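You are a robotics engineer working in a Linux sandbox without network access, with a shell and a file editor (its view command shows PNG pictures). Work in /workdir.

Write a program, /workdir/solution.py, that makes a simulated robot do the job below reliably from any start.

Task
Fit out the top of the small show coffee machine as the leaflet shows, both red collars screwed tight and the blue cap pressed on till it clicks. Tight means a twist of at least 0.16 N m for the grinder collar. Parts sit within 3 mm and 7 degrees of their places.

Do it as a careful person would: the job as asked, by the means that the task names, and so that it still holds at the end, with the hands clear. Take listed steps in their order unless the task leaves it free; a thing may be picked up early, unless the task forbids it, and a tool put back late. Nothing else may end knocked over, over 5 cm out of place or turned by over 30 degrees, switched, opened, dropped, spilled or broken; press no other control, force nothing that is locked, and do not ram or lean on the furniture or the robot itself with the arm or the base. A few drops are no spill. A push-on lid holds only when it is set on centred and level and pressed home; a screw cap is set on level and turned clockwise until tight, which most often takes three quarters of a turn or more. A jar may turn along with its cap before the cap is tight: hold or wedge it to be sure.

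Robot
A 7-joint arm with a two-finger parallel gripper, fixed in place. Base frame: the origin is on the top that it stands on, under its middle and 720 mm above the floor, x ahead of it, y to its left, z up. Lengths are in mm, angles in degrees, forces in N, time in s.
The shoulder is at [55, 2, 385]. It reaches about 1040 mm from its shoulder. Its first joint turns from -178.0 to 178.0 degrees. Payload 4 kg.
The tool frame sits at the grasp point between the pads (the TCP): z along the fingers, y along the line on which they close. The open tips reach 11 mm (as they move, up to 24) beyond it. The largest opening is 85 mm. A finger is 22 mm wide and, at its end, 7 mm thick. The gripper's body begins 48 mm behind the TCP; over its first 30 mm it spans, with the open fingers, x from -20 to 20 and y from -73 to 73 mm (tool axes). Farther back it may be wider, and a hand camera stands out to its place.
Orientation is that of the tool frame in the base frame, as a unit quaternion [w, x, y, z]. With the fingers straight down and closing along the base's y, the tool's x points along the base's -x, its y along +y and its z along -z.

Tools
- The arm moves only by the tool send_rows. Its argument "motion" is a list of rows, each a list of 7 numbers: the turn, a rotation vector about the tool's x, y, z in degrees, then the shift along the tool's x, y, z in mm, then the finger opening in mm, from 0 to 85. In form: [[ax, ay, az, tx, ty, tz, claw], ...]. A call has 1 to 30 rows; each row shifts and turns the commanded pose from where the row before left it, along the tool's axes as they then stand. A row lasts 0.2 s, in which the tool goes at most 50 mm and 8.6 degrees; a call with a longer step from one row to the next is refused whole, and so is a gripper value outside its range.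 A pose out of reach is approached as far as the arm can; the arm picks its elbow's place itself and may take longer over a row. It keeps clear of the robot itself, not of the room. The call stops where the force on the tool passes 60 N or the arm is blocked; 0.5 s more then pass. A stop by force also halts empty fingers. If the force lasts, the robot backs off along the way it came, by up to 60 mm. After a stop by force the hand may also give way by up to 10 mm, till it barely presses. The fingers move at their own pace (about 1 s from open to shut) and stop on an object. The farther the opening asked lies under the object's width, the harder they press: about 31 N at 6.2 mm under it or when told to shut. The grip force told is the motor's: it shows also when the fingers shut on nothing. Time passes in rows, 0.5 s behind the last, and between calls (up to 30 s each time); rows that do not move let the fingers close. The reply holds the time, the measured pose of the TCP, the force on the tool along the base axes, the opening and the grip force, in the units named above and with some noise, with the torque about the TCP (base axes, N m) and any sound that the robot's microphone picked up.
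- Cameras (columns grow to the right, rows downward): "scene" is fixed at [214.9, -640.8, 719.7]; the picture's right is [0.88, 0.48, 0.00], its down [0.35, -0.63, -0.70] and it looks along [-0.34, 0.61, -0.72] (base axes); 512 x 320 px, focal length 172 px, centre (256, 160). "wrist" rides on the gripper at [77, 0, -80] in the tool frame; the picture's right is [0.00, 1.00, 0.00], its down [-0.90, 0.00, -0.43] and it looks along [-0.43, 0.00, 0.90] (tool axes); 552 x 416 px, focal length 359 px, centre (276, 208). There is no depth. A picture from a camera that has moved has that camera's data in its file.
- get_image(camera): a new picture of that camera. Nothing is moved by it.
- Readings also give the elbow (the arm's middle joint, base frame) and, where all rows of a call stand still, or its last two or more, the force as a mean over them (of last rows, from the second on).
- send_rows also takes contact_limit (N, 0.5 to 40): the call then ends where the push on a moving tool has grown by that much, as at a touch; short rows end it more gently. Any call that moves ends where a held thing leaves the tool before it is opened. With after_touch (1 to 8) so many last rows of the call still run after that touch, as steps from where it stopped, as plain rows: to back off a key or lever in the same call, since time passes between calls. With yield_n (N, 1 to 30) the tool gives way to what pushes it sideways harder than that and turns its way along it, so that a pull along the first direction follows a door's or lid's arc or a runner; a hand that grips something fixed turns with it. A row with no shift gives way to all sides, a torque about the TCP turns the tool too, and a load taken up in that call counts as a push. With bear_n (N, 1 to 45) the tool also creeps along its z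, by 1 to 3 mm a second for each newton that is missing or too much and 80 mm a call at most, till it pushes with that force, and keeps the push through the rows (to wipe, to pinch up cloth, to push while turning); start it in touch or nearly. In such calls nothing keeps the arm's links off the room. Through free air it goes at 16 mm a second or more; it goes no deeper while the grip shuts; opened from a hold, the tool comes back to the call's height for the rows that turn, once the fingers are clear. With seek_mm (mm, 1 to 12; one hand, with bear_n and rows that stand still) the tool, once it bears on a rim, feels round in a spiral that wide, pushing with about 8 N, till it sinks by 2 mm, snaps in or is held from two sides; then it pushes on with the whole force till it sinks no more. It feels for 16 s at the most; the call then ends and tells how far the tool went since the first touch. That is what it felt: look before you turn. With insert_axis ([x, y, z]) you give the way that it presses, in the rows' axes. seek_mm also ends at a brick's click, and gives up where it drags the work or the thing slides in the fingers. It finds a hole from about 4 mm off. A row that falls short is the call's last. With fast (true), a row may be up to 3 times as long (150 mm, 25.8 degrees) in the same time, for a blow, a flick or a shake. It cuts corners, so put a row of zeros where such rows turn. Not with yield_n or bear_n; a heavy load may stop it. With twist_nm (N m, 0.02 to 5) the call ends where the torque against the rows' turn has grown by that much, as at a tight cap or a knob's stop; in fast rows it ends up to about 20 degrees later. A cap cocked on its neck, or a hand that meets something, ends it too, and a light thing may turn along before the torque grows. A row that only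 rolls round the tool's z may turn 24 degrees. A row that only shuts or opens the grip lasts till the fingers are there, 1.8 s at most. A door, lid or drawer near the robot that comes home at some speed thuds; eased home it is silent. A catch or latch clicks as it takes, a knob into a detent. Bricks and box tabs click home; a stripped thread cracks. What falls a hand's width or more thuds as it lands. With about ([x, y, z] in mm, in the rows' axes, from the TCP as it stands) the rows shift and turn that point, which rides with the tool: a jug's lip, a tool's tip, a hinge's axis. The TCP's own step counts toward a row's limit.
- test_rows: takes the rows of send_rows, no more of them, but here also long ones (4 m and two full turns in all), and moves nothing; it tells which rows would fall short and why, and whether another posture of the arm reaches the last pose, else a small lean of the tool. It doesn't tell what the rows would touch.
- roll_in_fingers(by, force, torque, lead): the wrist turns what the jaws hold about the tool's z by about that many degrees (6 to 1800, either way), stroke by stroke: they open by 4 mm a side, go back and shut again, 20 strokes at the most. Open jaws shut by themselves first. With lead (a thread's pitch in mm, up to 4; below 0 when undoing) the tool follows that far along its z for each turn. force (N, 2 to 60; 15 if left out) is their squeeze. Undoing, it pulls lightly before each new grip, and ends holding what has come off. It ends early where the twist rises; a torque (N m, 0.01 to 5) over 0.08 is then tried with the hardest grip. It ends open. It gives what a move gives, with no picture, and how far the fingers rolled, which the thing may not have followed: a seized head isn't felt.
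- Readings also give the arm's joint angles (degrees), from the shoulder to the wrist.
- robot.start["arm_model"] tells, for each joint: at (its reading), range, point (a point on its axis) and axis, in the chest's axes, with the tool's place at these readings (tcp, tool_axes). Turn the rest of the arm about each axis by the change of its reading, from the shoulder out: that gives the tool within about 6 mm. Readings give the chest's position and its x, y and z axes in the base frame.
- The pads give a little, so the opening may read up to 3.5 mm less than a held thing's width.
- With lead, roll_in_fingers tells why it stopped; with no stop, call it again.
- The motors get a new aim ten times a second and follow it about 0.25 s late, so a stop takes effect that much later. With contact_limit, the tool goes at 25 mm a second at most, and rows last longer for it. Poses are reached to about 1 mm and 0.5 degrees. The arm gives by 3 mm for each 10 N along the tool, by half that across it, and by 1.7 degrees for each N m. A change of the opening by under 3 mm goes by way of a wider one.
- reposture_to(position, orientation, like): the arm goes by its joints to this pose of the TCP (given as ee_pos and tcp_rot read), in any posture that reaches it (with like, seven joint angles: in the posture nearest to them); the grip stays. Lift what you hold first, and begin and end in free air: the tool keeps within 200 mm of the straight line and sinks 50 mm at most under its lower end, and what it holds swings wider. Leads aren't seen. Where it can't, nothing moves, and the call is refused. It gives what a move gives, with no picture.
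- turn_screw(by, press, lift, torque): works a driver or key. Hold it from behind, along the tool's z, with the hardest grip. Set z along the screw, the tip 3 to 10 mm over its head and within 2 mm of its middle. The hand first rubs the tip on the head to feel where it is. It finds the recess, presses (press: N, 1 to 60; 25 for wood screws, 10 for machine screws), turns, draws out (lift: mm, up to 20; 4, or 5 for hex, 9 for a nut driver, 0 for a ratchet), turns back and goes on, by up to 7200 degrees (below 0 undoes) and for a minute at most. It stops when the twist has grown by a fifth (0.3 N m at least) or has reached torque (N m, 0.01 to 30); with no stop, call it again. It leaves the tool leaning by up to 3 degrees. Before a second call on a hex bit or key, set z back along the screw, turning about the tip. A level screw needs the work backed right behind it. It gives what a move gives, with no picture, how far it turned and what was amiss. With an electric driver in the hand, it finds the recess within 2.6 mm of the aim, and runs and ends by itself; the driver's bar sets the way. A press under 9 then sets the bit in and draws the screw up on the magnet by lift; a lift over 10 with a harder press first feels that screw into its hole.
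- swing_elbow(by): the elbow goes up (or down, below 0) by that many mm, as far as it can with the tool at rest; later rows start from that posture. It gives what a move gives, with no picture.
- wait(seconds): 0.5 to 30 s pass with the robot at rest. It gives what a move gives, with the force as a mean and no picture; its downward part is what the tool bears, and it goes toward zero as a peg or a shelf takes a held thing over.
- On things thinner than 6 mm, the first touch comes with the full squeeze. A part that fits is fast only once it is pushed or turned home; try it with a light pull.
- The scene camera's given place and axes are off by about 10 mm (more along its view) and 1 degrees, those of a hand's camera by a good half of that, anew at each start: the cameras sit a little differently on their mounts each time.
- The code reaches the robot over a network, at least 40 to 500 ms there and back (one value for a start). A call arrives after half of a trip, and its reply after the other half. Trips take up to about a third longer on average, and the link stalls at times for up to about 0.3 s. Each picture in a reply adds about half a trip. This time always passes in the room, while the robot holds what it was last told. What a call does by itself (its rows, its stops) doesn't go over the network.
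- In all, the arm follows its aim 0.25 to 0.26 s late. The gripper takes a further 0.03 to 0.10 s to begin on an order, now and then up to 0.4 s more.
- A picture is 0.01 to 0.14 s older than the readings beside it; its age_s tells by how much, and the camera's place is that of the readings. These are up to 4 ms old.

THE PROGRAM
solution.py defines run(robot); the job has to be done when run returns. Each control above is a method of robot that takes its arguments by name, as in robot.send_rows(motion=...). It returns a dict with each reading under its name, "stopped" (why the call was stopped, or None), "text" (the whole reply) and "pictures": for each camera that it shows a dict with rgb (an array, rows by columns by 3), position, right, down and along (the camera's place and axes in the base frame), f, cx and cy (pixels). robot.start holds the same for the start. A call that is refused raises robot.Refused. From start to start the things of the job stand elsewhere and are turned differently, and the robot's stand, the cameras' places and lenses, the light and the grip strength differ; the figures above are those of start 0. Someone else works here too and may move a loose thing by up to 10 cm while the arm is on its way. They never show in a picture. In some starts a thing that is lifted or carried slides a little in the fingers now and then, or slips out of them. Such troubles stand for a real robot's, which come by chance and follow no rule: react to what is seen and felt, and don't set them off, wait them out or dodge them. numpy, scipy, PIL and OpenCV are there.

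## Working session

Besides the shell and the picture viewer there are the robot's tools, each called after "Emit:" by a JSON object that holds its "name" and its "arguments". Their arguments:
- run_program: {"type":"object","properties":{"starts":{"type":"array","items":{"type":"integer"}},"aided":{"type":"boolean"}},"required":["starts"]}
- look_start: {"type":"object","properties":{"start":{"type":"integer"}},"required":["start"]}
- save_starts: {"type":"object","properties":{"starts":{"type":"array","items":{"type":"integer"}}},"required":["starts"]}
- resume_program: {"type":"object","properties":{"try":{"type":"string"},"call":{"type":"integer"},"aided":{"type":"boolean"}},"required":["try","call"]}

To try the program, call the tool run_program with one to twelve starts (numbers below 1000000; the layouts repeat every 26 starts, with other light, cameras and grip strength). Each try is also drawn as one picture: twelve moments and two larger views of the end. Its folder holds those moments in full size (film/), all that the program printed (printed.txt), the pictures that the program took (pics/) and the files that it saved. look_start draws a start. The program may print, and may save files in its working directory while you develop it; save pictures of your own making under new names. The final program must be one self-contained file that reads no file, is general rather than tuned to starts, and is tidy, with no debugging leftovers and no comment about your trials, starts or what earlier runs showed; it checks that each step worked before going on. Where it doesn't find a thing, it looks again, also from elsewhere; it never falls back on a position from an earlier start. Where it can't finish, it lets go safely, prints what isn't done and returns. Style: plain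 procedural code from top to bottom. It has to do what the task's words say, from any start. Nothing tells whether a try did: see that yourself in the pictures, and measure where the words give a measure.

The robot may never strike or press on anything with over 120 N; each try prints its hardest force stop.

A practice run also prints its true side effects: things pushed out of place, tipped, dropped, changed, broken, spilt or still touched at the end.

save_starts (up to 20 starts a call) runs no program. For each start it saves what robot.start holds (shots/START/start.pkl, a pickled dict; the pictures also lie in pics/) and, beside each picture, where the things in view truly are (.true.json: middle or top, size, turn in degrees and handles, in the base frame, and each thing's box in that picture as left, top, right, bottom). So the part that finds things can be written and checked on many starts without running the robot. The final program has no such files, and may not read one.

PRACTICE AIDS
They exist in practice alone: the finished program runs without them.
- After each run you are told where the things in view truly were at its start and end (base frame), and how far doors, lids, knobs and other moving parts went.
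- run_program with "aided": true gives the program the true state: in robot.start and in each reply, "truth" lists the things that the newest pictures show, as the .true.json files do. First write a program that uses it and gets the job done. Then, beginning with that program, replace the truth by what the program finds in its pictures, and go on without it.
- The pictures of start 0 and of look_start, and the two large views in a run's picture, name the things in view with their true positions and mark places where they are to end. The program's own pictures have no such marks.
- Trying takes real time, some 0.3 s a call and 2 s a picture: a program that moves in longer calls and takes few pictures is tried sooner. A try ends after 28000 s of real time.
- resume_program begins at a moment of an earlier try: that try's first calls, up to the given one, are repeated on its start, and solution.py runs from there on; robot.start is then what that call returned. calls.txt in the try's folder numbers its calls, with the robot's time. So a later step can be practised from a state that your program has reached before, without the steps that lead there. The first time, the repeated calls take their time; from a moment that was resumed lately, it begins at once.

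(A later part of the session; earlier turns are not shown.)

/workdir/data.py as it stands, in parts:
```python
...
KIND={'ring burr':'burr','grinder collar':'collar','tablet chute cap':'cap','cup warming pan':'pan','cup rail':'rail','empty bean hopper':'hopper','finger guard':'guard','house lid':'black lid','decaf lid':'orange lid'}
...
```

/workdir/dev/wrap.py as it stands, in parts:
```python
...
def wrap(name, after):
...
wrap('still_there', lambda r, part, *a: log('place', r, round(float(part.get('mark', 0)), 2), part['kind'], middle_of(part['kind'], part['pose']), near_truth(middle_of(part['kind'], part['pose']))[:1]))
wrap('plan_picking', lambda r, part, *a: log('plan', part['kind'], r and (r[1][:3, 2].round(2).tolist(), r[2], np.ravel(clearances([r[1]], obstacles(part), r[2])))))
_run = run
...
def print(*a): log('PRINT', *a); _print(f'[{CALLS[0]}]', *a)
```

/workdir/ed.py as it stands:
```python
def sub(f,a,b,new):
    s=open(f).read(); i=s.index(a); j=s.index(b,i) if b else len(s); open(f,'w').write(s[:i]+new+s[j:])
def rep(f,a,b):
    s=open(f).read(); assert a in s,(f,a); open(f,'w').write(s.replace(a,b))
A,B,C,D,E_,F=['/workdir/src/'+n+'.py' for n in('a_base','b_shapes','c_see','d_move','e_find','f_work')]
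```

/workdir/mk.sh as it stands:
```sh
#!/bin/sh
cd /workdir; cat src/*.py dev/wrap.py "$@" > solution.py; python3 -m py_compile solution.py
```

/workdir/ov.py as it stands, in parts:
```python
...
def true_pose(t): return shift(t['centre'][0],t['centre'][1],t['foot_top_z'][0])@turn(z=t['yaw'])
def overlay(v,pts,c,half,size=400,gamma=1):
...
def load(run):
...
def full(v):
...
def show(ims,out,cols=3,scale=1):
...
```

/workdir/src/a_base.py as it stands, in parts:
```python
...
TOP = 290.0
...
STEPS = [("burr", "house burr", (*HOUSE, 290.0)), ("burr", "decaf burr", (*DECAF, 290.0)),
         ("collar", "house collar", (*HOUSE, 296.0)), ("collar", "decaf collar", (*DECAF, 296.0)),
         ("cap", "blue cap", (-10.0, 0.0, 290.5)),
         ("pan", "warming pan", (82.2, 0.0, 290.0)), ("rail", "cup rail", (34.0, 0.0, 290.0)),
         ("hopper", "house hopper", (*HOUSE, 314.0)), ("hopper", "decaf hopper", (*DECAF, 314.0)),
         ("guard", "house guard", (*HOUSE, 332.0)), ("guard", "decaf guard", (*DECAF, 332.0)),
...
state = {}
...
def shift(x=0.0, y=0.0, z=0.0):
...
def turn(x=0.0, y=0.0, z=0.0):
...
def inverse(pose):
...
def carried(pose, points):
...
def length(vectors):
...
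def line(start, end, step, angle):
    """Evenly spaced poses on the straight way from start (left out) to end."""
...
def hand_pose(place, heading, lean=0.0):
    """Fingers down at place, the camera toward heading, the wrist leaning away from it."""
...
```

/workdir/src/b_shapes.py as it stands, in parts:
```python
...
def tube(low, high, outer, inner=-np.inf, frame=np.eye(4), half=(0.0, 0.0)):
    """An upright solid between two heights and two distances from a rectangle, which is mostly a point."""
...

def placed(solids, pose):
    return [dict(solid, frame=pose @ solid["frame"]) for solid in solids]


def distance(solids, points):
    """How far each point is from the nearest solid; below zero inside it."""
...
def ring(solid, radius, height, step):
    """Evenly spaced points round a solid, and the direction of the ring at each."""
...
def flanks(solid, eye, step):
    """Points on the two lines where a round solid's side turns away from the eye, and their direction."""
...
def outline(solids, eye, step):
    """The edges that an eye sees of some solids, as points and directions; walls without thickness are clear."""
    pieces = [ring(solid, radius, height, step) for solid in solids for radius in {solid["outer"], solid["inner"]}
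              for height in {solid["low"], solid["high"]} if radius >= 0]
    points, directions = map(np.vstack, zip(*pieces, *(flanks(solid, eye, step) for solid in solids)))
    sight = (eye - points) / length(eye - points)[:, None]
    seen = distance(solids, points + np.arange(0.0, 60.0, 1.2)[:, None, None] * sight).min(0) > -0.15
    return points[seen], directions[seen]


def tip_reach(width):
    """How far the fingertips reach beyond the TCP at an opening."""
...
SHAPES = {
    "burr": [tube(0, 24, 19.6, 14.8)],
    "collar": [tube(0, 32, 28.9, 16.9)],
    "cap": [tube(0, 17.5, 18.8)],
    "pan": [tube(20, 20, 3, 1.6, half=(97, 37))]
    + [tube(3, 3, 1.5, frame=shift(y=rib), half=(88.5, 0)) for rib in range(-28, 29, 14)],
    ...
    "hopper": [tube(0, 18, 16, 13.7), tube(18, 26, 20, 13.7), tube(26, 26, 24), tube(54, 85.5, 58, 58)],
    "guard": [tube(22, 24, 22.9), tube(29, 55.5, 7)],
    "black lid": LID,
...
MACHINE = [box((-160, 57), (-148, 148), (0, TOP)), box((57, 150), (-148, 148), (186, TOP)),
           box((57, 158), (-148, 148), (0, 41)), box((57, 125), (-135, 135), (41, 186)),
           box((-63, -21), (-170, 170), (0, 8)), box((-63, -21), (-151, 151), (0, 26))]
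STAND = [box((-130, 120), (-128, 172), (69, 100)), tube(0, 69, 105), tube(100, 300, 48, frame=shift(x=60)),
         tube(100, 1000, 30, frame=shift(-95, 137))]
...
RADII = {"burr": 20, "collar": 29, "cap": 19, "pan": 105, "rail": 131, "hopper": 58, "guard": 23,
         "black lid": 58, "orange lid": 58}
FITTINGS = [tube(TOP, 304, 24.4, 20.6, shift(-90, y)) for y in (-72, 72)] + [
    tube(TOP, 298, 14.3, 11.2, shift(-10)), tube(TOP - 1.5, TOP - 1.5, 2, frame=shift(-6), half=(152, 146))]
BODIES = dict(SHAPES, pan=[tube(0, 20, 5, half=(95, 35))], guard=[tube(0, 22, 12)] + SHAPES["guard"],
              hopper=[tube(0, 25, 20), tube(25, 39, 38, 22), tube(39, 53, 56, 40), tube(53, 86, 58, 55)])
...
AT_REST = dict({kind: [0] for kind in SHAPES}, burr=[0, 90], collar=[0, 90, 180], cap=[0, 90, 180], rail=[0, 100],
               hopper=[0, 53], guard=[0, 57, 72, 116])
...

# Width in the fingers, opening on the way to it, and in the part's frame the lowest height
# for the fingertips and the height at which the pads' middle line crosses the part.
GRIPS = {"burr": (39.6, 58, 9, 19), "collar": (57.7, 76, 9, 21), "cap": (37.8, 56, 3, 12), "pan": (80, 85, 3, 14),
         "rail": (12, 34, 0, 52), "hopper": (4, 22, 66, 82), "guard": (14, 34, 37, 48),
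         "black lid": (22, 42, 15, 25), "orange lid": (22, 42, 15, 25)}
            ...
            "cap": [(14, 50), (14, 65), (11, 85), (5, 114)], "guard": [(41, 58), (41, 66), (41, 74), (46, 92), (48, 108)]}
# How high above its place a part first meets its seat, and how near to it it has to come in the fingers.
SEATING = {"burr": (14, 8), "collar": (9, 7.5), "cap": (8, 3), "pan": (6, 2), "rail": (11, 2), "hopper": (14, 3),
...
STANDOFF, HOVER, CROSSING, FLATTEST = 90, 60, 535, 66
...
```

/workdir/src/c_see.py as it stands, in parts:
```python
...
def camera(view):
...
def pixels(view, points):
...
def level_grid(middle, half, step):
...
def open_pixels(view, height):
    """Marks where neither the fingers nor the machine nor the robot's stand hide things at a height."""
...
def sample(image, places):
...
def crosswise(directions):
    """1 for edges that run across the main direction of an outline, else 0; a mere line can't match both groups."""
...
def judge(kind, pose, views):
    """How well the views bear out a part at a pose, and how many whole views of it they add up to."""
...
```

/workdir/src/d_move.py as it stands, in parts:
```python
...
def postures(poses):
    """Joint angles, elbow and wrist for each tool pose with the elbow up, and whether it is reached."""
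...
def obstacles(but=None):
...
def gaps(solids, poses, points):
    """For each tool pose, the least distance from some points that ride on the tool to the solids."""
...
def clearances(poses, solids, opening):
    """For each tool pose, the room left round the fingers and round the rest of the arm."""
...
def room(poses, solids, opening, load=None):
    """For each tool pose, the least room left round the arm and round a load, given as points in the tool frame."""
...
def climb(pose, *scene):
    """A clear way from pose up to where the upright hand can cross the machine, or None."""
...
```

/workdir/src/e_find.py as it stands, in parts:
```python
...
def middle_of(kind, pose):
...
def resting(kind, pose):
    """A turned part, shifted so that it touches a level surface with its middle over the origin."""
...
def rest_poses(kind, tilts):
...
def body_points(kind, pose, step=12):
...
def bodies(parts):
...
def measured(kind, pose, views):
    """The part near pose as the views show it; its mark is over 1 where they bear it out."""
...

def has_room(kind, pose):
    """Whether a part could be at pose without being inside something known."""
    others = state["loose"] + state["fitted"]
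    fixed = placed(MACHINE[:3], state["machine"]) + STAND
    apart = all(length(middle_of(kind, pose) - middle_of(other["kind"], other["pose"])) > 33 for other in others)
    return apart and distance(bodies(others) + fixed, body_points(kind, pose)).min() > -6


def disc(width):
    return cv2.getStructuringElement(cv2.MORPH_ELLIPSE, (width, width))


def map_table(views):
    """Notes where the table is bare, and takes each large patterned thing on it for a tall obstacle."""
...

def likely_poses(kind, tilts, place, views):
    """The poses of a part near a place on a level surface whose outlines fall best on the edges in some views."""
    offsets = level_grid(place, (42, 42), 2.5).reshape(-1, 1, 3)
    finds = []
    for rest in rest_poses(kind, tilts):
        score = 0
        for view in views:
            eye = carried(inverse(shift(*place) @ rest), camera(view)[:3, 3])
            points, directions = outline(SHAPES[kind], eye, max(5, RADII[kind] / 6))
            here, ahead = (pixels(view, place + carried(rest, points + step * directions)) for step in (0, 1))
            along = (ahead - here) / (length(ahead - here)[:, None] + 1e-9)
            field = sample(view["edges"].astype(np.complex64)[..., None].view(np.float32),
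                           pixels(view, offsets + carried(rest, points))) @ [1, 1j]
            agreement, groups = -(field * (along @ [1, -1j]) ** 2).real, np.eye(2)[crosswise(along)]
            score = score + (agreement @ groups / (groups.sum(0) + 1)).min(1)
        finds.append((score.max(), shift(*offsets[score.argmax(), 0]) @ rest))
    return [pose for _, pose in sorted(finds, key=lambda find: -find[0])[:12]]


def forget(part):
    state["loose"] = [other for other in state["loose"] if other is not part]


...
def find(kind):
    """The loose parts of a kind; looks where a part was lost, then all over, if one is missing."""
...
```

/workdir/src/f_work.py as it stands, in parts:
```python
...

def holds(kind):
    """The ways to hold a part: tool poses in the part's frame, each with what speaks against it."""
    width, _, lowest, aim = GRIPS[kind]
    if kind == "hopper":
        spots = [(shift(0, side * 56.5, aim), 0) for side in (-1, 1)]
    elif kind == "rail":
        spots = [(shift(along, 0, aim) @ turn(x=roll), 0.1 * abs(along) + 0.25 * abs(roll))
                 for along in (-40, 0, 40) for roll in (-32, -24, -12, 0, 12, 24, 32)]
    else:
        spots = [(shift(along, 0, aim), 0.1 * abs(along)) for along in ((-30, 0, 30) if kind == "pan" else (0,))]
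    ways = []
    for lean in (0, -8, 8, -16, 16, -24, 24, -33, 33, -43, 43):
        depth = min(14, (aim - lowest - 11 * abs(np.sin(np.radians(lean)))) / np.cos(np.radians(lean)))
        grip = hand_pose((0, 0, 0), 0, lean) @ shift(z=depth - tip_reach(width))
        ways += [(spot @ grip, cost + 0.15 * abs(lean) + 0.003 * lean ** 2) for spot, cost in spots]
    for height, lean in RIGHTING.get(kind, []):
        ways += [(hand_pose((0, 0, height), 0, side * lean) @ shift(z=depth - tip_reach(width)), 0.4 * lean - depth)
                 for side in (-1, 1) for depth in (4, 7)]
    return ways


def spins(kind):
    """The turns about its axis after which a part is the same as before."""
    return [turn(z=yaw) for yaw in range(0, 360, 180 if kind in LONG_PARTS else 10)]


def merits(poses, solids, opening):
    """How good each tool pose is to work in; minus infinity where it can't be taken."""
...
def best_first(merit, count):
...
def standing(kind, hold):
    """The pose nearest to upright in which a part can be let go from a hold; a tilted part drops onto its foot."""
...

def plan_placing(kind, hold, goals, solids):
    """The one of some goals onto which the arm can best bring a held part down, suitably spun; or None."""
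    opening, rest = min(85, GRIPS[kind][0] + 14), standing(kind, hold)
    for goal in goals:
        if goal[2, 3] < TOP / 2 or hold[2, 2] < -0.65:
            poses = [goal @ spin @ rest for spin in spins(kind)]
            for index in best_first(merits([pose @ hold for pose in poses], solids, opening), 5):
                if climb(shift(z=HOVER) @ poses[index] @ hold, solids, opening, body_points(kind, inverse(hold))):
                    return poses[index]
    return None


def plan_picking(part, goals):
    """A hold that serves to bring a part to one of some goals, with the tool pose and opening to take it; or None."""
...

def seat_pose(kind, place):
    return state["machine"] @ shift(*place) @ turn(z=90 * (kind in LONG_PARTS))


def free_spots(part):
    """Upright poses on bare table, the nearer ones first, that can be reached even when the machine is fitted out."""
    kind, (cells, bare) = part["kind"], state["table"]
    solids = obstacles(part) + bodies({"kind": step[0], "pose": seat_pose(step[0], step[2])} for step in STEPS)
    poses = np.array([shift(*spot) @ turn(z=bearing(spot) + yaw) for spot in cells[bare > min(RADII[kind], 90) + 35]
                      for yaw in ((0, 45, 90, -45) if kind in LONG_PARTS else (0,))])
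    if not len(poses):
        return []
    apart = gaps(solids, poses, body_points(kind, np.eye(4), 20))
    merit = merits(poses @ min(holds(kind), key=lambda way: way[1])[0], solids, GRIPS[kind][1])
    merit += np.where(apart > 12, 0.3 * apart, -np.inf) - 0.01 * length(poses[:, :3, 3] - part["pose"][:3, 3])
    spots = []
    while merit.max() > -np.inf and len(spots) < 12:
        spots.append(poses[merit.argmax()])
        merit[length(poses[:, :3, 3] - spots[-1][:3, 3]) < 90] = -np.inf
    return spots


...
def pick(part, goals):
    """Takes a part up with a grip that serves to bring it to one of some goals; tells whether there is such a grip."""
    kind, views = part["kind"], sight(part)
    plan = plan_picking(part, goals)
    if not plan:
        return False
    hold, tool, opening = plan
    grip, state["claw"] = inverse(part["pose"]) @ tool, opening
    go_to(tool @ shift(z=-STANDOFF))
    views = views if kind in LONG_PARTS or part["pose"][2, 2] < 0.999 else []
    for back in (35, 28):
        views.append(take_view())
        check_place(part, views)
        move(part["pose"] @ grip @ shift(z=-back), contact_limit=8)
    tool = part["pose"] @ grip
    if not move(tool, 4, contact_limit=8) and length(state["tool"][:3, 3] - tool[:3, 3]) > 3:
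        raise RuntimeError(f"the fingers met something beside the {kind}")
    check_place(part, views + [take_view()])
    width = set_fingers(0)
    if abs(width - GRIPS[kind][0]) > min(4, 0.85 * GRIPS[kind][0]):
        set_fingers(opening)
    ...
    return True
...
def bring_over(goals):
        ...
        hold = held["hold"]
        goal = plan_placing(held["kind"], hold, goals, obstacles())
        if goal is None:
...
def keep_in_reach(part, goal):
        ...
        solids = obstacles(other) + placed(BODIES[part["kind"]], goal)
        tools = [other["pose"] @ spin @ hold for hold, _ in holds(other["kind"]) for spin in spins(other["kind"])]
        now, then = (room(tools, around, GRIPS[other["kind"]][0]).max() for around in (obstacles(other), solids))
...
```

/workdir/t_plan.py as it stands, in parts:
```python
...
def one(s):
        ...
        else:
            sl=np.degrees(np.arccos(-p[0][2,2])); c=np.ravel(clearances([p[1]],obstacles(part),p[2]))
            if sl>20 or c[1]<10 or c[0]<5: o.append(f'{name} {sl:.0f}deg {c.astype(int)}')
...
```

View /workdir/pics/a.png

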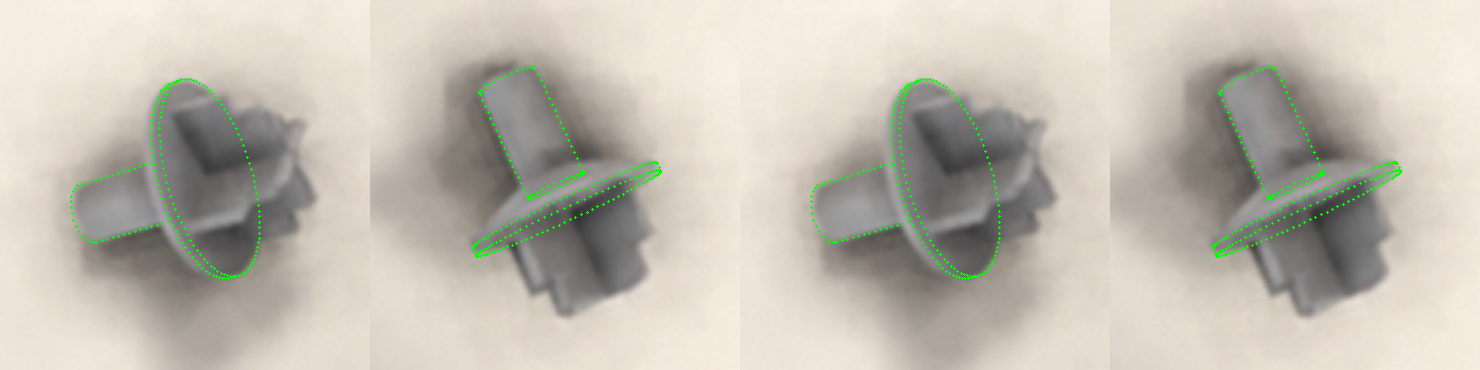

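```bash
cd /workdir && export OMP_NUM_THREADS=1 OPENBLAS_NUM_THREADS=1 && python3 - <<'E'
from ed import *
rep(B,'''def placed(solids, pose):''','''def blunt(solid):
    """A solid that hides what is behind it but shows no edges of its own."""
    return dict(solid, blunt=True)


def placed(solids, pose):''')
rep(B,'''    pieces = [ring(solid, radius, height, step) for solid in solids for radius''','''    sharp = [solid for solid in solids if "blunt" not in solid]
    pieces = [ring(solid, radius, height, step) for solid in sharp for radius''')
rep(B,'''(flanks(solid, eye, step) for solid in solids)''','''(flanks(solid, eye, step) for solid in sharp)''')
E
cat > t_g2.py <<'E'
from ov import *
tilt=lambda P:int(np.degrees(np.arccos(np.clip(P[2,2],-1,1))))
M={'old':[tube(22, 24, 22.9), tube(29, 55.5, 7)],
   'hide':[tube(22, 24, 22.9), tube(26, 55.5, 7),blunt(tube(23,28,12)),blunt(tube(0,23,13))],
   'thin':[tube(23, 23, 22.9), tube(26, 55.5, 7),blunt(tube(23,28,12)),blunt(tube(0,23,13)),blunt(tube(22,25,20.5))],
   'thinfoot':[tube(23, 23, 22.9), tube(26, 55.5, 7),blunt(tube(23,28,12)),tube(0,23,12),blunt(tube(22,25,20.5))],
   'thin2':[tube(23, 23, 22.9), tube(29, 55.5, 7),blunt(tube(23,28,12)),blunt(tube(0,23,13)),blunt(tube(22,25,20.5))]}
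def one(r):
    V=load(r); out=[]; ex=[v for v in V if 'examine' in v['who']]
    state['loose']=[]; state['fitted']=[]
    for a,b in zip(ex[::2],ex[1::2]):
        c=camera(a); aim=c[:3,3]+c[:3,2]*(20-c[2,3])/c[2,2]
        T=[t for t in a['truth'] or [] if 'guard' in t['name'] and length(np.array(t['centre'])-aim)<40]
        if not T: continue
        views=[full(a),full(b)]; o=f"{r} {a['call']} {T[0]['tilt']}"
        for n,S in M.items():
            SHAPES['guard']=S
            R=sorted([measured('guard',p,views) for p in likely_poses('guard',AT_REST['guard'],aim*[1,1,0],views)],key=lambda m:-m['mark'])
            oth=[m['mark'] for m in R if m['pose'][:3,2]@R[0]['pose'][:3,2]<0.9]
            o+=f" | {n} {tilt(R[0]['pose'])} e{length(middle_of('guard',R[0]['pose'])-T[0]['centre']):.1f} {R[0]['mark']:.2f}/{max(oth,default=0):.2f}"
        out.append(o)
    return out
from multiprocessing import Pool
for x in Pool(2).map(one,['020_start42','021_start50','022_start2','022_start21','021_start37']): print('\n'.join(x))
E
python3 t_g2.py
```

```text
021_start50 152 0 | old 0 e47.6 0.00/0.00 | hide 56 e44.6 0.00/0.00 | thin 113 e66.3 1.19/0.00 | thinfoot 71 e37.7 0.27/0.00 | thin2 113 e66.3 1.17/0.71
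021_start50 627 0 | old 0 e0.6 1.69/0.96 | hide 0 e0.7 1.68/0.71 | thin 0 e0.7 1.57/0.92 | thinfoot 0 e0.7 1.51/0.69 | thin2 0 e0.5 1.60/0.92
022_start2 103 116 | old 115 e0.6 1.04/0.59 | hide 115 e0.5 1.32/0.62 | thin 119 e0.8 1.35/0.58 | thinfoot 114 e1.2 1.02/0.72 | thin2 115 e1.3 1.31/0.48
022_start2 310 0 | old 0 e0.5 1.34/0.89 | hide 0 e0.5 1.41/1.00 | thin 0 e0.6 1.40/0.76 | thinfoot 0 e0.6 1.35/0.61 | thin2 0 e0.6 1.37/0.71
022_start21 188 60 | old 59 e0.9 1.48/0.83 | hide 59 e1.0 1.63/0.87 | thin 56 e0.6 1.76/0.80 | thinfoot 56 e0.7 1.41/0.60 | thin2 60 e1.0 1.58/0.79
022_start21 236 0 | old 0 e0.6 1.34/0.74 | hide 0 e0.6 1.36/0.78 | thin 0 e0.5 1.43/0.55 | thinfoot 0 e0.5 1.43/0.49 | thin2 0 e0.5 1.38/0.53
021_start37 395 0 | old 0 e0.4 1.46/0.69 | hide 0 e0.4 1.31/0.67 | thin 0 e0.6 1.36/0.61 | thinfoot 0 e0.6 1.36/0.49 | thin2 0 e0.6 1.48/0.58
021_start37 594 0 | old 0 e0.5 1.35/0.68 | hide 0 e0.5 1.28/0.64 | thin 0 e0.7 1.34/0.62 | thinfoot 0 e0.7 1.34/0.54 | thin2 0 e0.7 1.44/0.61
```

```bash
cd /workdir && export OMP_NUM_THREADS=1 OPENBLAS_NUM_THREADS=1 && python3 - <<'E'
from ed import *
rep(B,'''"guard": [tube(22, 24, 22.9), tube(29, 55.5, 7)],''','''"guard": [tube(22, 24, 22.9), tube(27.5, 55.5, 7), blunt(tube(0, 28, 12.5))],''')
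rep(B,''' guard=[tube(0, 22, 12)] + SHAPES["guard"],''','')
E
cat > t_g.py <<'E'
from ov import *
V=load('021_start50'); views=[full(v) for v in V if v['call'] in (152,154)]
state['loose']=[]; state['fitted']=[]
place=np.array([328.,-16,0]); t0=time.time()
tilt=lambda P:int(np.degrees(np.arccos(np.clip(P[2,2],-1,1))))
ps=likely_poses('guard',AT_REST['guard'],place,views)[:5]+[shift(347,-25)]
R=[]
for p in ps:
    m=measured('guard',p,views); R.append(m); print(tilt(p),middle_of('guard',p),'->',tilt(m['pose']),middle_of('guard',m['pose']),round(m['mark'],2),round(m['looks'],2),has_room('guard',m['pose']),judge('guard',m['pose'],views))
ims=[]
for v in views+[full(v) for v in V if v['call'] in (627,629)]:
    P=R[-1]['pose']; pts,_=outline(SHAPES['guard'],carried(inverse(P),camera(v)[:3,3]),3); ims.append(overlay(v,carried(P,pts),[347,-25,28],50,370,.6))
show(ims,'pics/a.png',4)
E
python3 t_g.py
```

```text
116 [348.5   24.5   18.57] -> 116 [348.5   24.5   18.57] 0.0 0.0 False (0.0, 0.0, array([1., 1., 1.]))
116 [348.5   24.5   18.57] -> 115 [348.49  24.58  18.57] 0.0 0.0 False (0.0, 0.0, array([1., 1., 1.]))
116 [348.5   24.5   18.57] -> 116 [348.5   24.5   18.57] 0.0 0.0 False (0.0, 0.0, array([1., 1., 1.]))
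0 [348.5  22.   28. ] -> 0 [347.6   23.02  28.  ] 0.0 0.0 False (0.0, 0.0, array([1., 1., 1.]))
57 [346.   17.   22.8] -> 56 [346.55  18.81  22.94] 0.0 0.0 False (0.0, 0.0, array([1., 1., 1.]))
0 [347. -25.  28.] -> 0 [347.48 -25.9   28.  ] 1.11 2.0 True (np.float64(0.5345021656866611), np.float64(2.0), array([0.54, 0.55, 0.59]))
```

View /workdir/pics/a.png

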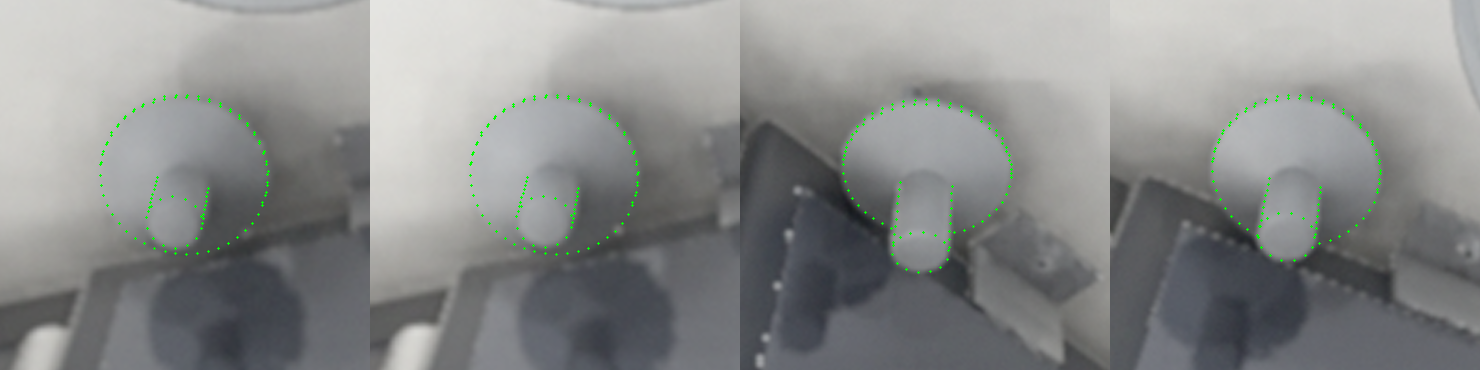

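```bash
cd /workdir && export OMP_NUM_THREADS=1 OPENBLAS_NUM_THREADS=1 && python3 - <<'E'
from ed import *
sub(E_,'def likely_poses(','\n\ndef forget','''def likely_poses(kind, tilts, place, views):
    """The poses of a part near a place on a level surface whose outlines fall best on the edges in some views."""
    offsets = level_grid(place, (42, 42), 2.5).reshape(-1, 1, 3)
    taken = distance(solid_things(), offsets[:, 0] + [0, 0, 10]) < 10
    fields = [np.dstack([view["edges"].real, view["edges"].imag]) * open_pixels(view, place[2] + 20)[..., None]
              for view in views]
    finds = []
    for rest in rest_poses(kind, tilts):
        score = -9.0 * taken
        for view, field in zip(views, fields):
            eye = carried(inverse(shift(*place) @ rest), camera(view)[:3, 3])
            points, directions = outline(SHAPES[kind], eye, max(5, RADII[kind] / 6))
            here, ahead = (pixels(view, place + carried(rest, points + step * directions)) for step in (0, 1))
            along = (ahead - here) / (length(ahead - here)[:, None] + 1e-9)
            edges = sample(field, pixels(view, offsets + carried(rest, points))) @ [1, 1j]
            agreement, groups = -(edges * (along @ [1, -1j]) ** 2).real, np.eye(2)[crosswise(along)]
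            score = score + (agreement @ groups / (groups.sum(0) + 1)).min(1)
        finds.append((score.max(), shift(*offsets[score.argmax(), 0]) @ rest))
    return [pose for _, pose in sorted(finds, key=lambda find: -find[0])[:12]]
''')
sub(E_,'def has_room(','\n\ndef disc','''def solid_things():
    necks = [dict(neck, inner=-np.inf) for neck in FITTINGS[:3]]
    return placed(MACHINE[:3] + necks, state["machine"]) + STAND + bodies(state["loose"] + state["fitted"])


def has_room(kind, pose):
    """Whether a part could be at pose without being inside something known."""
    apart = all(length(middle_of(kind, pose) - middle_of(other["kind"], other["pose"])) > 33
                for other in state["loose"] + state["fitted"])
    return apart and distance(solid_things(), body_points(kind, pose)).min() > -6
''')
E
cat > t_right.py <<'E'
from ov import *
lay=pickle.load(open('layouts.pkl','rb'))
runs=sorted(d.split('/')[-1] for d in glob.glob('runs/02[01]_*'))
def scene(r,kind,side):
    V=load(r); s=int(r.split('start')[1])%26
    views=[full(v) for v in V if 'survey' in v['who'] and 'examine' not in v['who']][:10]
    ym,L=lay[s]; state['loose']=[dict(kind=KIND[t['name']],pose=true_pose(t)) for t in L if t['name'] in KIND]; state['fitted']=[]; state['held']=None
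    map_table(views)
    for k,name,place in STEPS:
        part=max([p for p in state['loose'] if p['kind']==k],key=lambda part: np.sign(place[1]) * part["pose"][1, 3])
        forget(part)
        if k==kind and (np.sign(place[1])!=-side or 'lid' in k): return part
        state['fitted'].append(dict(kind=k,pose=seat_pose(k,place)))
def one(a):
    kind,tilt,i=a; rng=np.random.default_rng(i); part=scene(runs[i%len(runs)],kind,(-1)**i); o=''
    while len(o)<3:
        P=shift(*part['pose'][:2,3]+rng.normal(0,30,2))@resting(kind,turn(z=rng.uniform(0,360))@turn(x=tilt))
        if distance(obstacles(),body_points(kind,P)).min()<0: continue
        q=dict(kind=kind,pose=P); state['loose'].append(q)
        o+='+' if plan_picking(q,free_spots(q)) else '-'; forget(q)
    return o
if __name__=='__main__':
    from multiprocessing import Pool
    pool=Pool(2)
    for kind,tilt in eval(sys.argv[1]):
        t0=time.time(); o=pool.map(one,[(kind,tilt,i) for i in range(12)]); print(kind,tilt,' '.join(o),''.join(o).count('+'),'/36',int(time.time()-t0),flush=True)
E
timeout 560 python3 t_right.py "[('guard',58),('guard',72),('guard',116),('hopper',53),('burr',90),('collar',90),('cap',90),('collar',180),('cap',180)]"
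```

```text
guard 58 +++ +++ +++ +++ +++ +++ +++ +++ +++ +++ +++ +++ 36 /36 11
guard 72 +++ +++ +++ +++ +++ +++ +++ +++ +++ +++ +++ +++ 36 /36 11
guard 116 --- +++ +-- +-+ +++ +++ --- +++ +++ +++ +-- ++- 24 /36 13
hopper 53 --+ +++ +-+ +++ -++ +++ +++ +++ +++ -++ +++ -++ 30 /36 8
burr 90 +++ --- +++ ++- -++ -+- -++ +++ +++ ++- +++ +++ 27 /36 12
collar 90 +++ --- +++ +++ +++ +++ +++ +++ +++ +++ +++ +++ 33 /36 14
cap 90 +++ +++ +-+ +++ +-- +++ +++ +++ +++ +++ +++ +++ 33 /36 13
collar 180 --- --- --- --- --- --- --- --- --- --- --- --- 0 /36 12
cap 180 --- --- --- --- --- --- --- --- --- --- --- --- 0 /36 12
```

```bash
cd /workdir && export OMP_NUM_THREADS=1 OPENBLAS_NUM_THREADS=1 && cat > t_r2.py <<'E'
from t_right import *
from collections import Counter
def why(part,goals):
    kind, solids = part["kind"], obstacles(part)
    ways = [(hold, part["pose"] @ spin @ hold, cost) for hold, cost in holds(kind) for spin in spins(kind)]
    snug = min(5, distance(solids, body_points(kind, part["pose"])).min() - 1); opening=GRIPS[kind][0]+7
    P=np.array([way[1] for way in ways]); merit = merits(P, solids, opening) - [way[2] for way in ways]; c=Counter()
    for index in best_first(merit, 60):
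        hold, tool, _ = ways[index]
        way, load = np.array(line(tool, tool @ shift(z=-STANDOFF), 10, 5)), body_points(kind, inverse(hold))
        c['way' if room(way, solids, opening).min()<=0 else 'load' if gaps(solids, way, load).min()<=snug else 'climb' if not climb(way[-1], solids, opening, load) else 'place' if plan_placing(kind, hold, goals, solids) is None else 'ok']+=1
    return dict(c),len(goals),int(postures(P)[3].sum()),room(P,solids,opening).max().round(1)
def two(a):
    kind,tilt,i=a; rng=np.random.default_rng(i); part=scene(runs[i%len(runs)],kind,(-1)**i); o=[];n=0
    while n<3:
        P=shift(*part['pose'][:2,3]+rng.normal(0,30,2))@resting(kind,turn(z=rng.uniform(0,360))@turn(x=tilt))
        if distance(obstacles(),body_points(kind,P)).min()<0: continue
        q=dict(kind=kind,pose=P); state['loose'].append(q); n+=1; g=free_spots(q)
        if not plan_picking(q,g): o.append(f"{kind} {tilt} {runs[i][4:]} y0={state['machine'][1,3]:.0f} {middle_of(kind,P)[:2].astype(int)} {P[:2,2]} {why(q,g)}")
        forget(q)
    return o
if __name__=='__main__':
    from multiprocessing import Pool
    for o in Pool(2).map(two,eval(sys.argv[1])):
        for l in o: print(l)
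E
timeout 560 python3 t_r2.py "[('guard',116,i) for i in (0,2,6,10)]+[('hopper',53,i) for i in (0,2,4,9,11)]+[('burr',90,i) for i in (1,3,4,5)]+[('collar',90,1),('collar',180,0),('cap',180,0)]"
```

```text
guard 116 start37 y0=50 [387 520] [ 0.23 -0.87] ({}, 12, 302, np.float64(-1.4))
guard 116 start37 y0=50 [387 507] [-0.47 -0.77] ({'place': 2, 'climb': 1}, 12, 356, np.float64(3.9))
guard 116 start37 y0=50 [423 552] [-0.24  0.87] ({}, 12, 68, np.float64(-20.4))
guard 116 start40 y0=50 [283 565] [-0.89  0.12] ({}, 12, 202, np.float64(-0.6))
guard 116 start40 y0=50 [347 535] [0.89 0.14] ({}, 12, 104, np.float64(-20.7))
guard 116 start44 y0=-50 [432 440] [0.66 0.61] ({}, 12, 65, np.float64(-3.9))
guard 116 start44 y0=-50 [396 417] [0.79 0.43] ({}, 12, 97, np.float64(-1.6))
guard 116 start44 y0=-50 [420 431] [ 0.29 -0.85] ({}, 12, 285, np.float64(-0.7))
guard 116 start49 y0=50 [396 400] [ 0.68 -0.59] ({}, 12, 203, np.float64(-1.9))
guard 116 start49 y0=50 [413 433] [0.41 0.8 ] ({}, 12, 75, np.float64(-18.1))
hopper 53 start37 y0=50 [ 98 296] [ 0.2  -0.77] ({}, 12, 157, np.float64(-5.5))
hopper 53 start37 y0=50 [ 98 283] [-0.42 -0.68] ({}, 12, 54, np.float64(-16.9))
hopper 53 start40 y0=50 [ 17 346] [-0.79  0.11] ({}, 12, 615, np.float64(-6.8))
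hopper 53 start42 y0=49 [140 275] [-0.12 -0.79] ({}, 12, 78, np.float64(-68.8))
hopper 53 start47 y0=50 [ 219 -184] [-0.48  0.64] ({}, 12, 102, np.float64(-33.9))
hopper 53 start50 y0=149 [297 -95] [-0.48  0.64] ({}, 12, 223, np.float64(-28.7))
burr 90 start38 y0=99 [326 -74] [-0.31  0.95] ({}, 12, 390, np.float64(-50.6))
burr 90 start38 y0=99 [351 -91] [-0.24  0.97] ({}, 12, 383, np.float64(-31.3))
burr 90 start38 y0=99 [320 -96] [0.94 0.33] ({}, 12, 353, np.float64(-7.0))
burr 90 start41 y0=50 [ 299 -206] [-1.   0.1] ({}, 12, 354, np.float64(-4.8))
burr 90 start42 y0=49 [298 282] [-0.15 -0.99] ({}, 12, 372, np.float64(-1.0))
burr 90 start43 y0=50 [ 347 -178] [-0.1  1. ] ({}, 12, 380, np.float64(-2.5))
burr 90 start43 y0=50 [ 421 -130] [ 1.  -0.1] ({}, 12, 210, np.float64(-1.2))
collar 90 start38 y0=99 [131 -76] [0.46 0.89] ({}, 12, 540, np.float64(-15.3))
collar 90 start38 y0=99 [154 -86] [-0.31  0.95] ({'place': 1}, 12, 497, np.float64(5.7))
collar 90 start38 y0=99 [ 179 -103] [-0.24  0.97] ({'way': 2, 'place': 4, 'climb': 2}, 12, 508, np.float64(3.8))
collar 180 start37 y0=50 [269 345] [ 0. -0.] ({'way': 10}, 12, 110, np.float64(6.2))
collar 180 start37 y0=50 [269 332] [-0. -0.] ({'way': 8, 'place': 2}, 12, 104, np.float64(6.2))
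collar 180 start37 y0=50 [305 377] [-0.  0.] ({'way': 8}, 12, 100, np.float64(6.2))
cap 180 start37 y0=50 [ 298 -433] [ 0. -0.] ({}, 12, 102, np.float64(-2.2))
cap 180 start37 y0=50 [ 298 -446] [-0. -0.] ({'place': 1}, 12, 95, np.float64(0.6))
cap 180 start37 y0=50 [ 334 -401] [-0.  0.] ({'way': 1}, 12, 88, np.float64(0.6))
```

```bash
cd /workdir && export OMP_NUM_THREADS=1 OPENBLAS_NUM_THREADS=1 && python3 - <<'E'
from ed import *
sub(B,'# Width in the fingers, opening','# How high above its place','''# Width in the fingers and, in the part's frame, the lowest height for the fingertips
# and the height at which the pads' middle line crosses the part.
GRIPS = {"burr": (39.6, 9, 19), "collar": (57.7, 9, 21), "cap": (37.8, 3, 12), "pan": (80, 3, 14), "rail": (12, 0, 52),
         "hopper": (4, 66, 82), "guard": (14, 37, 48), "black lid": (22, 15, 25), "orange lid": (22, 15, 25)}
HOPPER_STEM = 32
# Further holds, for standing a fallen part up again: the height at which the pads cross it, and the hand's lean.
RIGHTING = {"burr": [(16, 50), (15, 62), (14, 74), (13, 86), (11, 100)],
            "collar": [(20, 50), (18, 62), (17, 74), (17, 86), (14, 100), (11, 122), (10, 135)],
            "cap": [(13, 50), (13, 62), (12, 74), (11, 86), (8, 100), (5, 122), (5, 135)],
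            "guard": [(41, 58), (41, 66), (41, 74), (44, 84), (46, 94), (48, 105), (50, 116), (52, 124)],
            "hopper": [(5, 98), (7, 110)]}
''')
sub(F,'def holds(kind):','\n\ndef spins','''def holds(kind):
    """The ways to hold a part: tool poses in the part's frame, each with its width and what speaks against it."""
    width, lowest, aim = GRIPS[kind]
    if kind == "hopper":
        spots = [(shift(0, side * 56.5, aim), 0) for side in (-1, 1)]
    elif kind == "rail":
        spots = [(shift(along, 0, aim) @ turn(x=roll), 0.1 * abs(along) + 0.25 * abs(roll))
                 for along in (-40, 0, 40) for roll in (-32, -24, -12, 0, 12, 24, 32)]
    else:
        spots = [(shift(along, 0, aim), 0.1 * abs(along)) for along in ((-30, 0, 30) if kind == "pan" else (0,))]
    ways = []
    for lean in (0, -8, 8, -16, 16, -24, 24, -33, 33, -43, 43):
        depth = min(14, (aim - lowest - 11 * abs(np.sin(np.radians(lean)))) / np.cos(np.radians(lean)))
        grip = hand_pose((0, 0, 0), 0, lean) @ shift(z=depth - tip_reach(width))
        ways += [(spot @ grip, width, cost + 0.15 * abs(lean) + 0.003 * lean ** 2) for spot, cost in spots]
    width = HOPPER_STEM if kind == "hopper" else width
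    return ways + [(hand_pose((0, 0, height), 0, side * lean) @ shift(z=depth - tip_reach(width)), width, 0.4 * lean - depth)
                   for height, lean in RIGHTING.get(kind, []) for side in (-1, 1) for depth in (4, 7)]
''')
sub(F,'def plan_placing(','\n\ndef seat_pose','''def plan_placing(kind, hold, width, goals, solids):
    """The one of some goals onto which the arm can best bring a held part down, suitably spun; or None."""
    opening, rest = min(85, width + 14), standing(kind, hold)
    for goal in goals:
        if goal[2, 3] < TOP / 2 or hold[2, 2] < -0.65:
            poses = [goal @ spin @ rest for spin in spins(kind)]
            for index in best_first(merits([pose @ hold for pose in poses], solids, opening), 5):
                if climb(shift(z=HOVER) @ poses[index] @ hold, solids, opening, body_points(kind, inverse(hold))):
                    return poses[index]
    return None


def plan_picking(part, goals):
    """A hold that serves to bring a part to one of some goals, its width, and the tool pose and opening; or None."""
    kind, solids, useless = part["kind"], obstacles(part), set()
    ways = [(hold, width, part["pose"] @ spin @ hold, cost) for hold, width, cost in holds(kind) for spin in spins(kind)]
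    snug = min(5, distance(solids, body_points(kind, part["pose"])).min() - 1)
    for slack in (20, 7):
        merit = merits([way[2] for way in ways], solids, min(85, GRIPS[kind][0] + slack)) - [way[3] for way in ways]
        for index in best_first(merit, 60):
            hold, width, tool, _ = ways[index]
            way, load = np.array(line(tool, tool @ shift(z=-STANDOFF), 10, 5)), body_points(kind, inverse(hold))
            opening = min(85, width + slack)
            if (id(hold) not in useless and room([tool, *way], solids, opening).min() > 0
                    and gaps(solids, way, load).min() > snug and climb(way[-1], solids, opening, load)):
                if plan_placing(kind, hold, width, goals, solids) is not None:
                    return hold, width, tool, opening
                useless.add(id(hold))
    return None
''')
rep(F,'''poses @ min(holds(kind), key=lambda way: way[1])[0], solids, GRIPS[kind][1])''','''poses @ min(holds(kind), key=lambda way: way[2])[0], solids, min(85, GRIPS[kind][0] + 20))''')
rep(F,'''    hold, tool, opening = plan
''','''    hold, expected, tool, opening = plan
''')
rep(F,'''    if abs(width - GRIPS[kind][0]) > min(4, 0.85 * GRIPS[kind][0]):''','''    if abs(width - expected) > min(4, 0.85 * expected):''')
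rep(F,'''plan_placing(held["kind"], hold, goals, obstacles())''','''plan_placing(held["kind"], hold, held["width"], goals, obstacles())''')
rep(F,'''for hold, _ in holds(other["kind"])''','''for hold, _, _ in holds(other["kind"])''')
rep('/workdir/dev/wrap.py',"r and (r[1][:3, 2].round(2).tolist(), r[2], np.ravel(clearances([r[1]], obstacles(part), r[2])))","r and (r[2][:3, 2].round(2).tolist(), 'lean', int(np.degrees(np.arccos(np.clip(-r[0][2, 2], -1, 1)))), r[3], np.ravel(clearances([r[2]], obstacles(part), r[3])))")
rep('/workdir/t_plan.py',"clearances([p[1]],obstacles(part),p[2])","clearances([p[2]],obstacles(part),p[3])")
E
timeout 560 python3 t_right.py "[('guard',116),('hopper',53),('burr',90),('collar',90),('cap',90),('collar',180),('cap',180)]"; ./mk.sh dev/w1.py
```

```text
guard 116 --- +++ ++- +++ +++ +++ +++ +++ +++ +++ ++- ++- 30 /36 17
hopper 53 --+ +++ +++ +++ -++ +++ +++ +++ +++ -++ +++ -++ 31 /36 11
burr 90 +++ --+ +++ ++- +++ -+- +++ +++ +++ ++- +++ +++ 30 /36 17
collar 90 +++ --+ +++ +++ +++ +++ +++ +++ +++ +++ +++ +++ 34 /36 14
cap 90 +++ +++ +-+ +++ +-- +++ +++ +++ +++ +++ +++ +++ 33 /36 17
collar 180 +++ --- +++ +++ +++ +++ +++ +++ +++ +++ +++ +++ 33 /36 22
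cap 180 +++ +++ +++ +++ --- +-+ +++ +++ +++ +++ +++ +++ 32 /36 30
```

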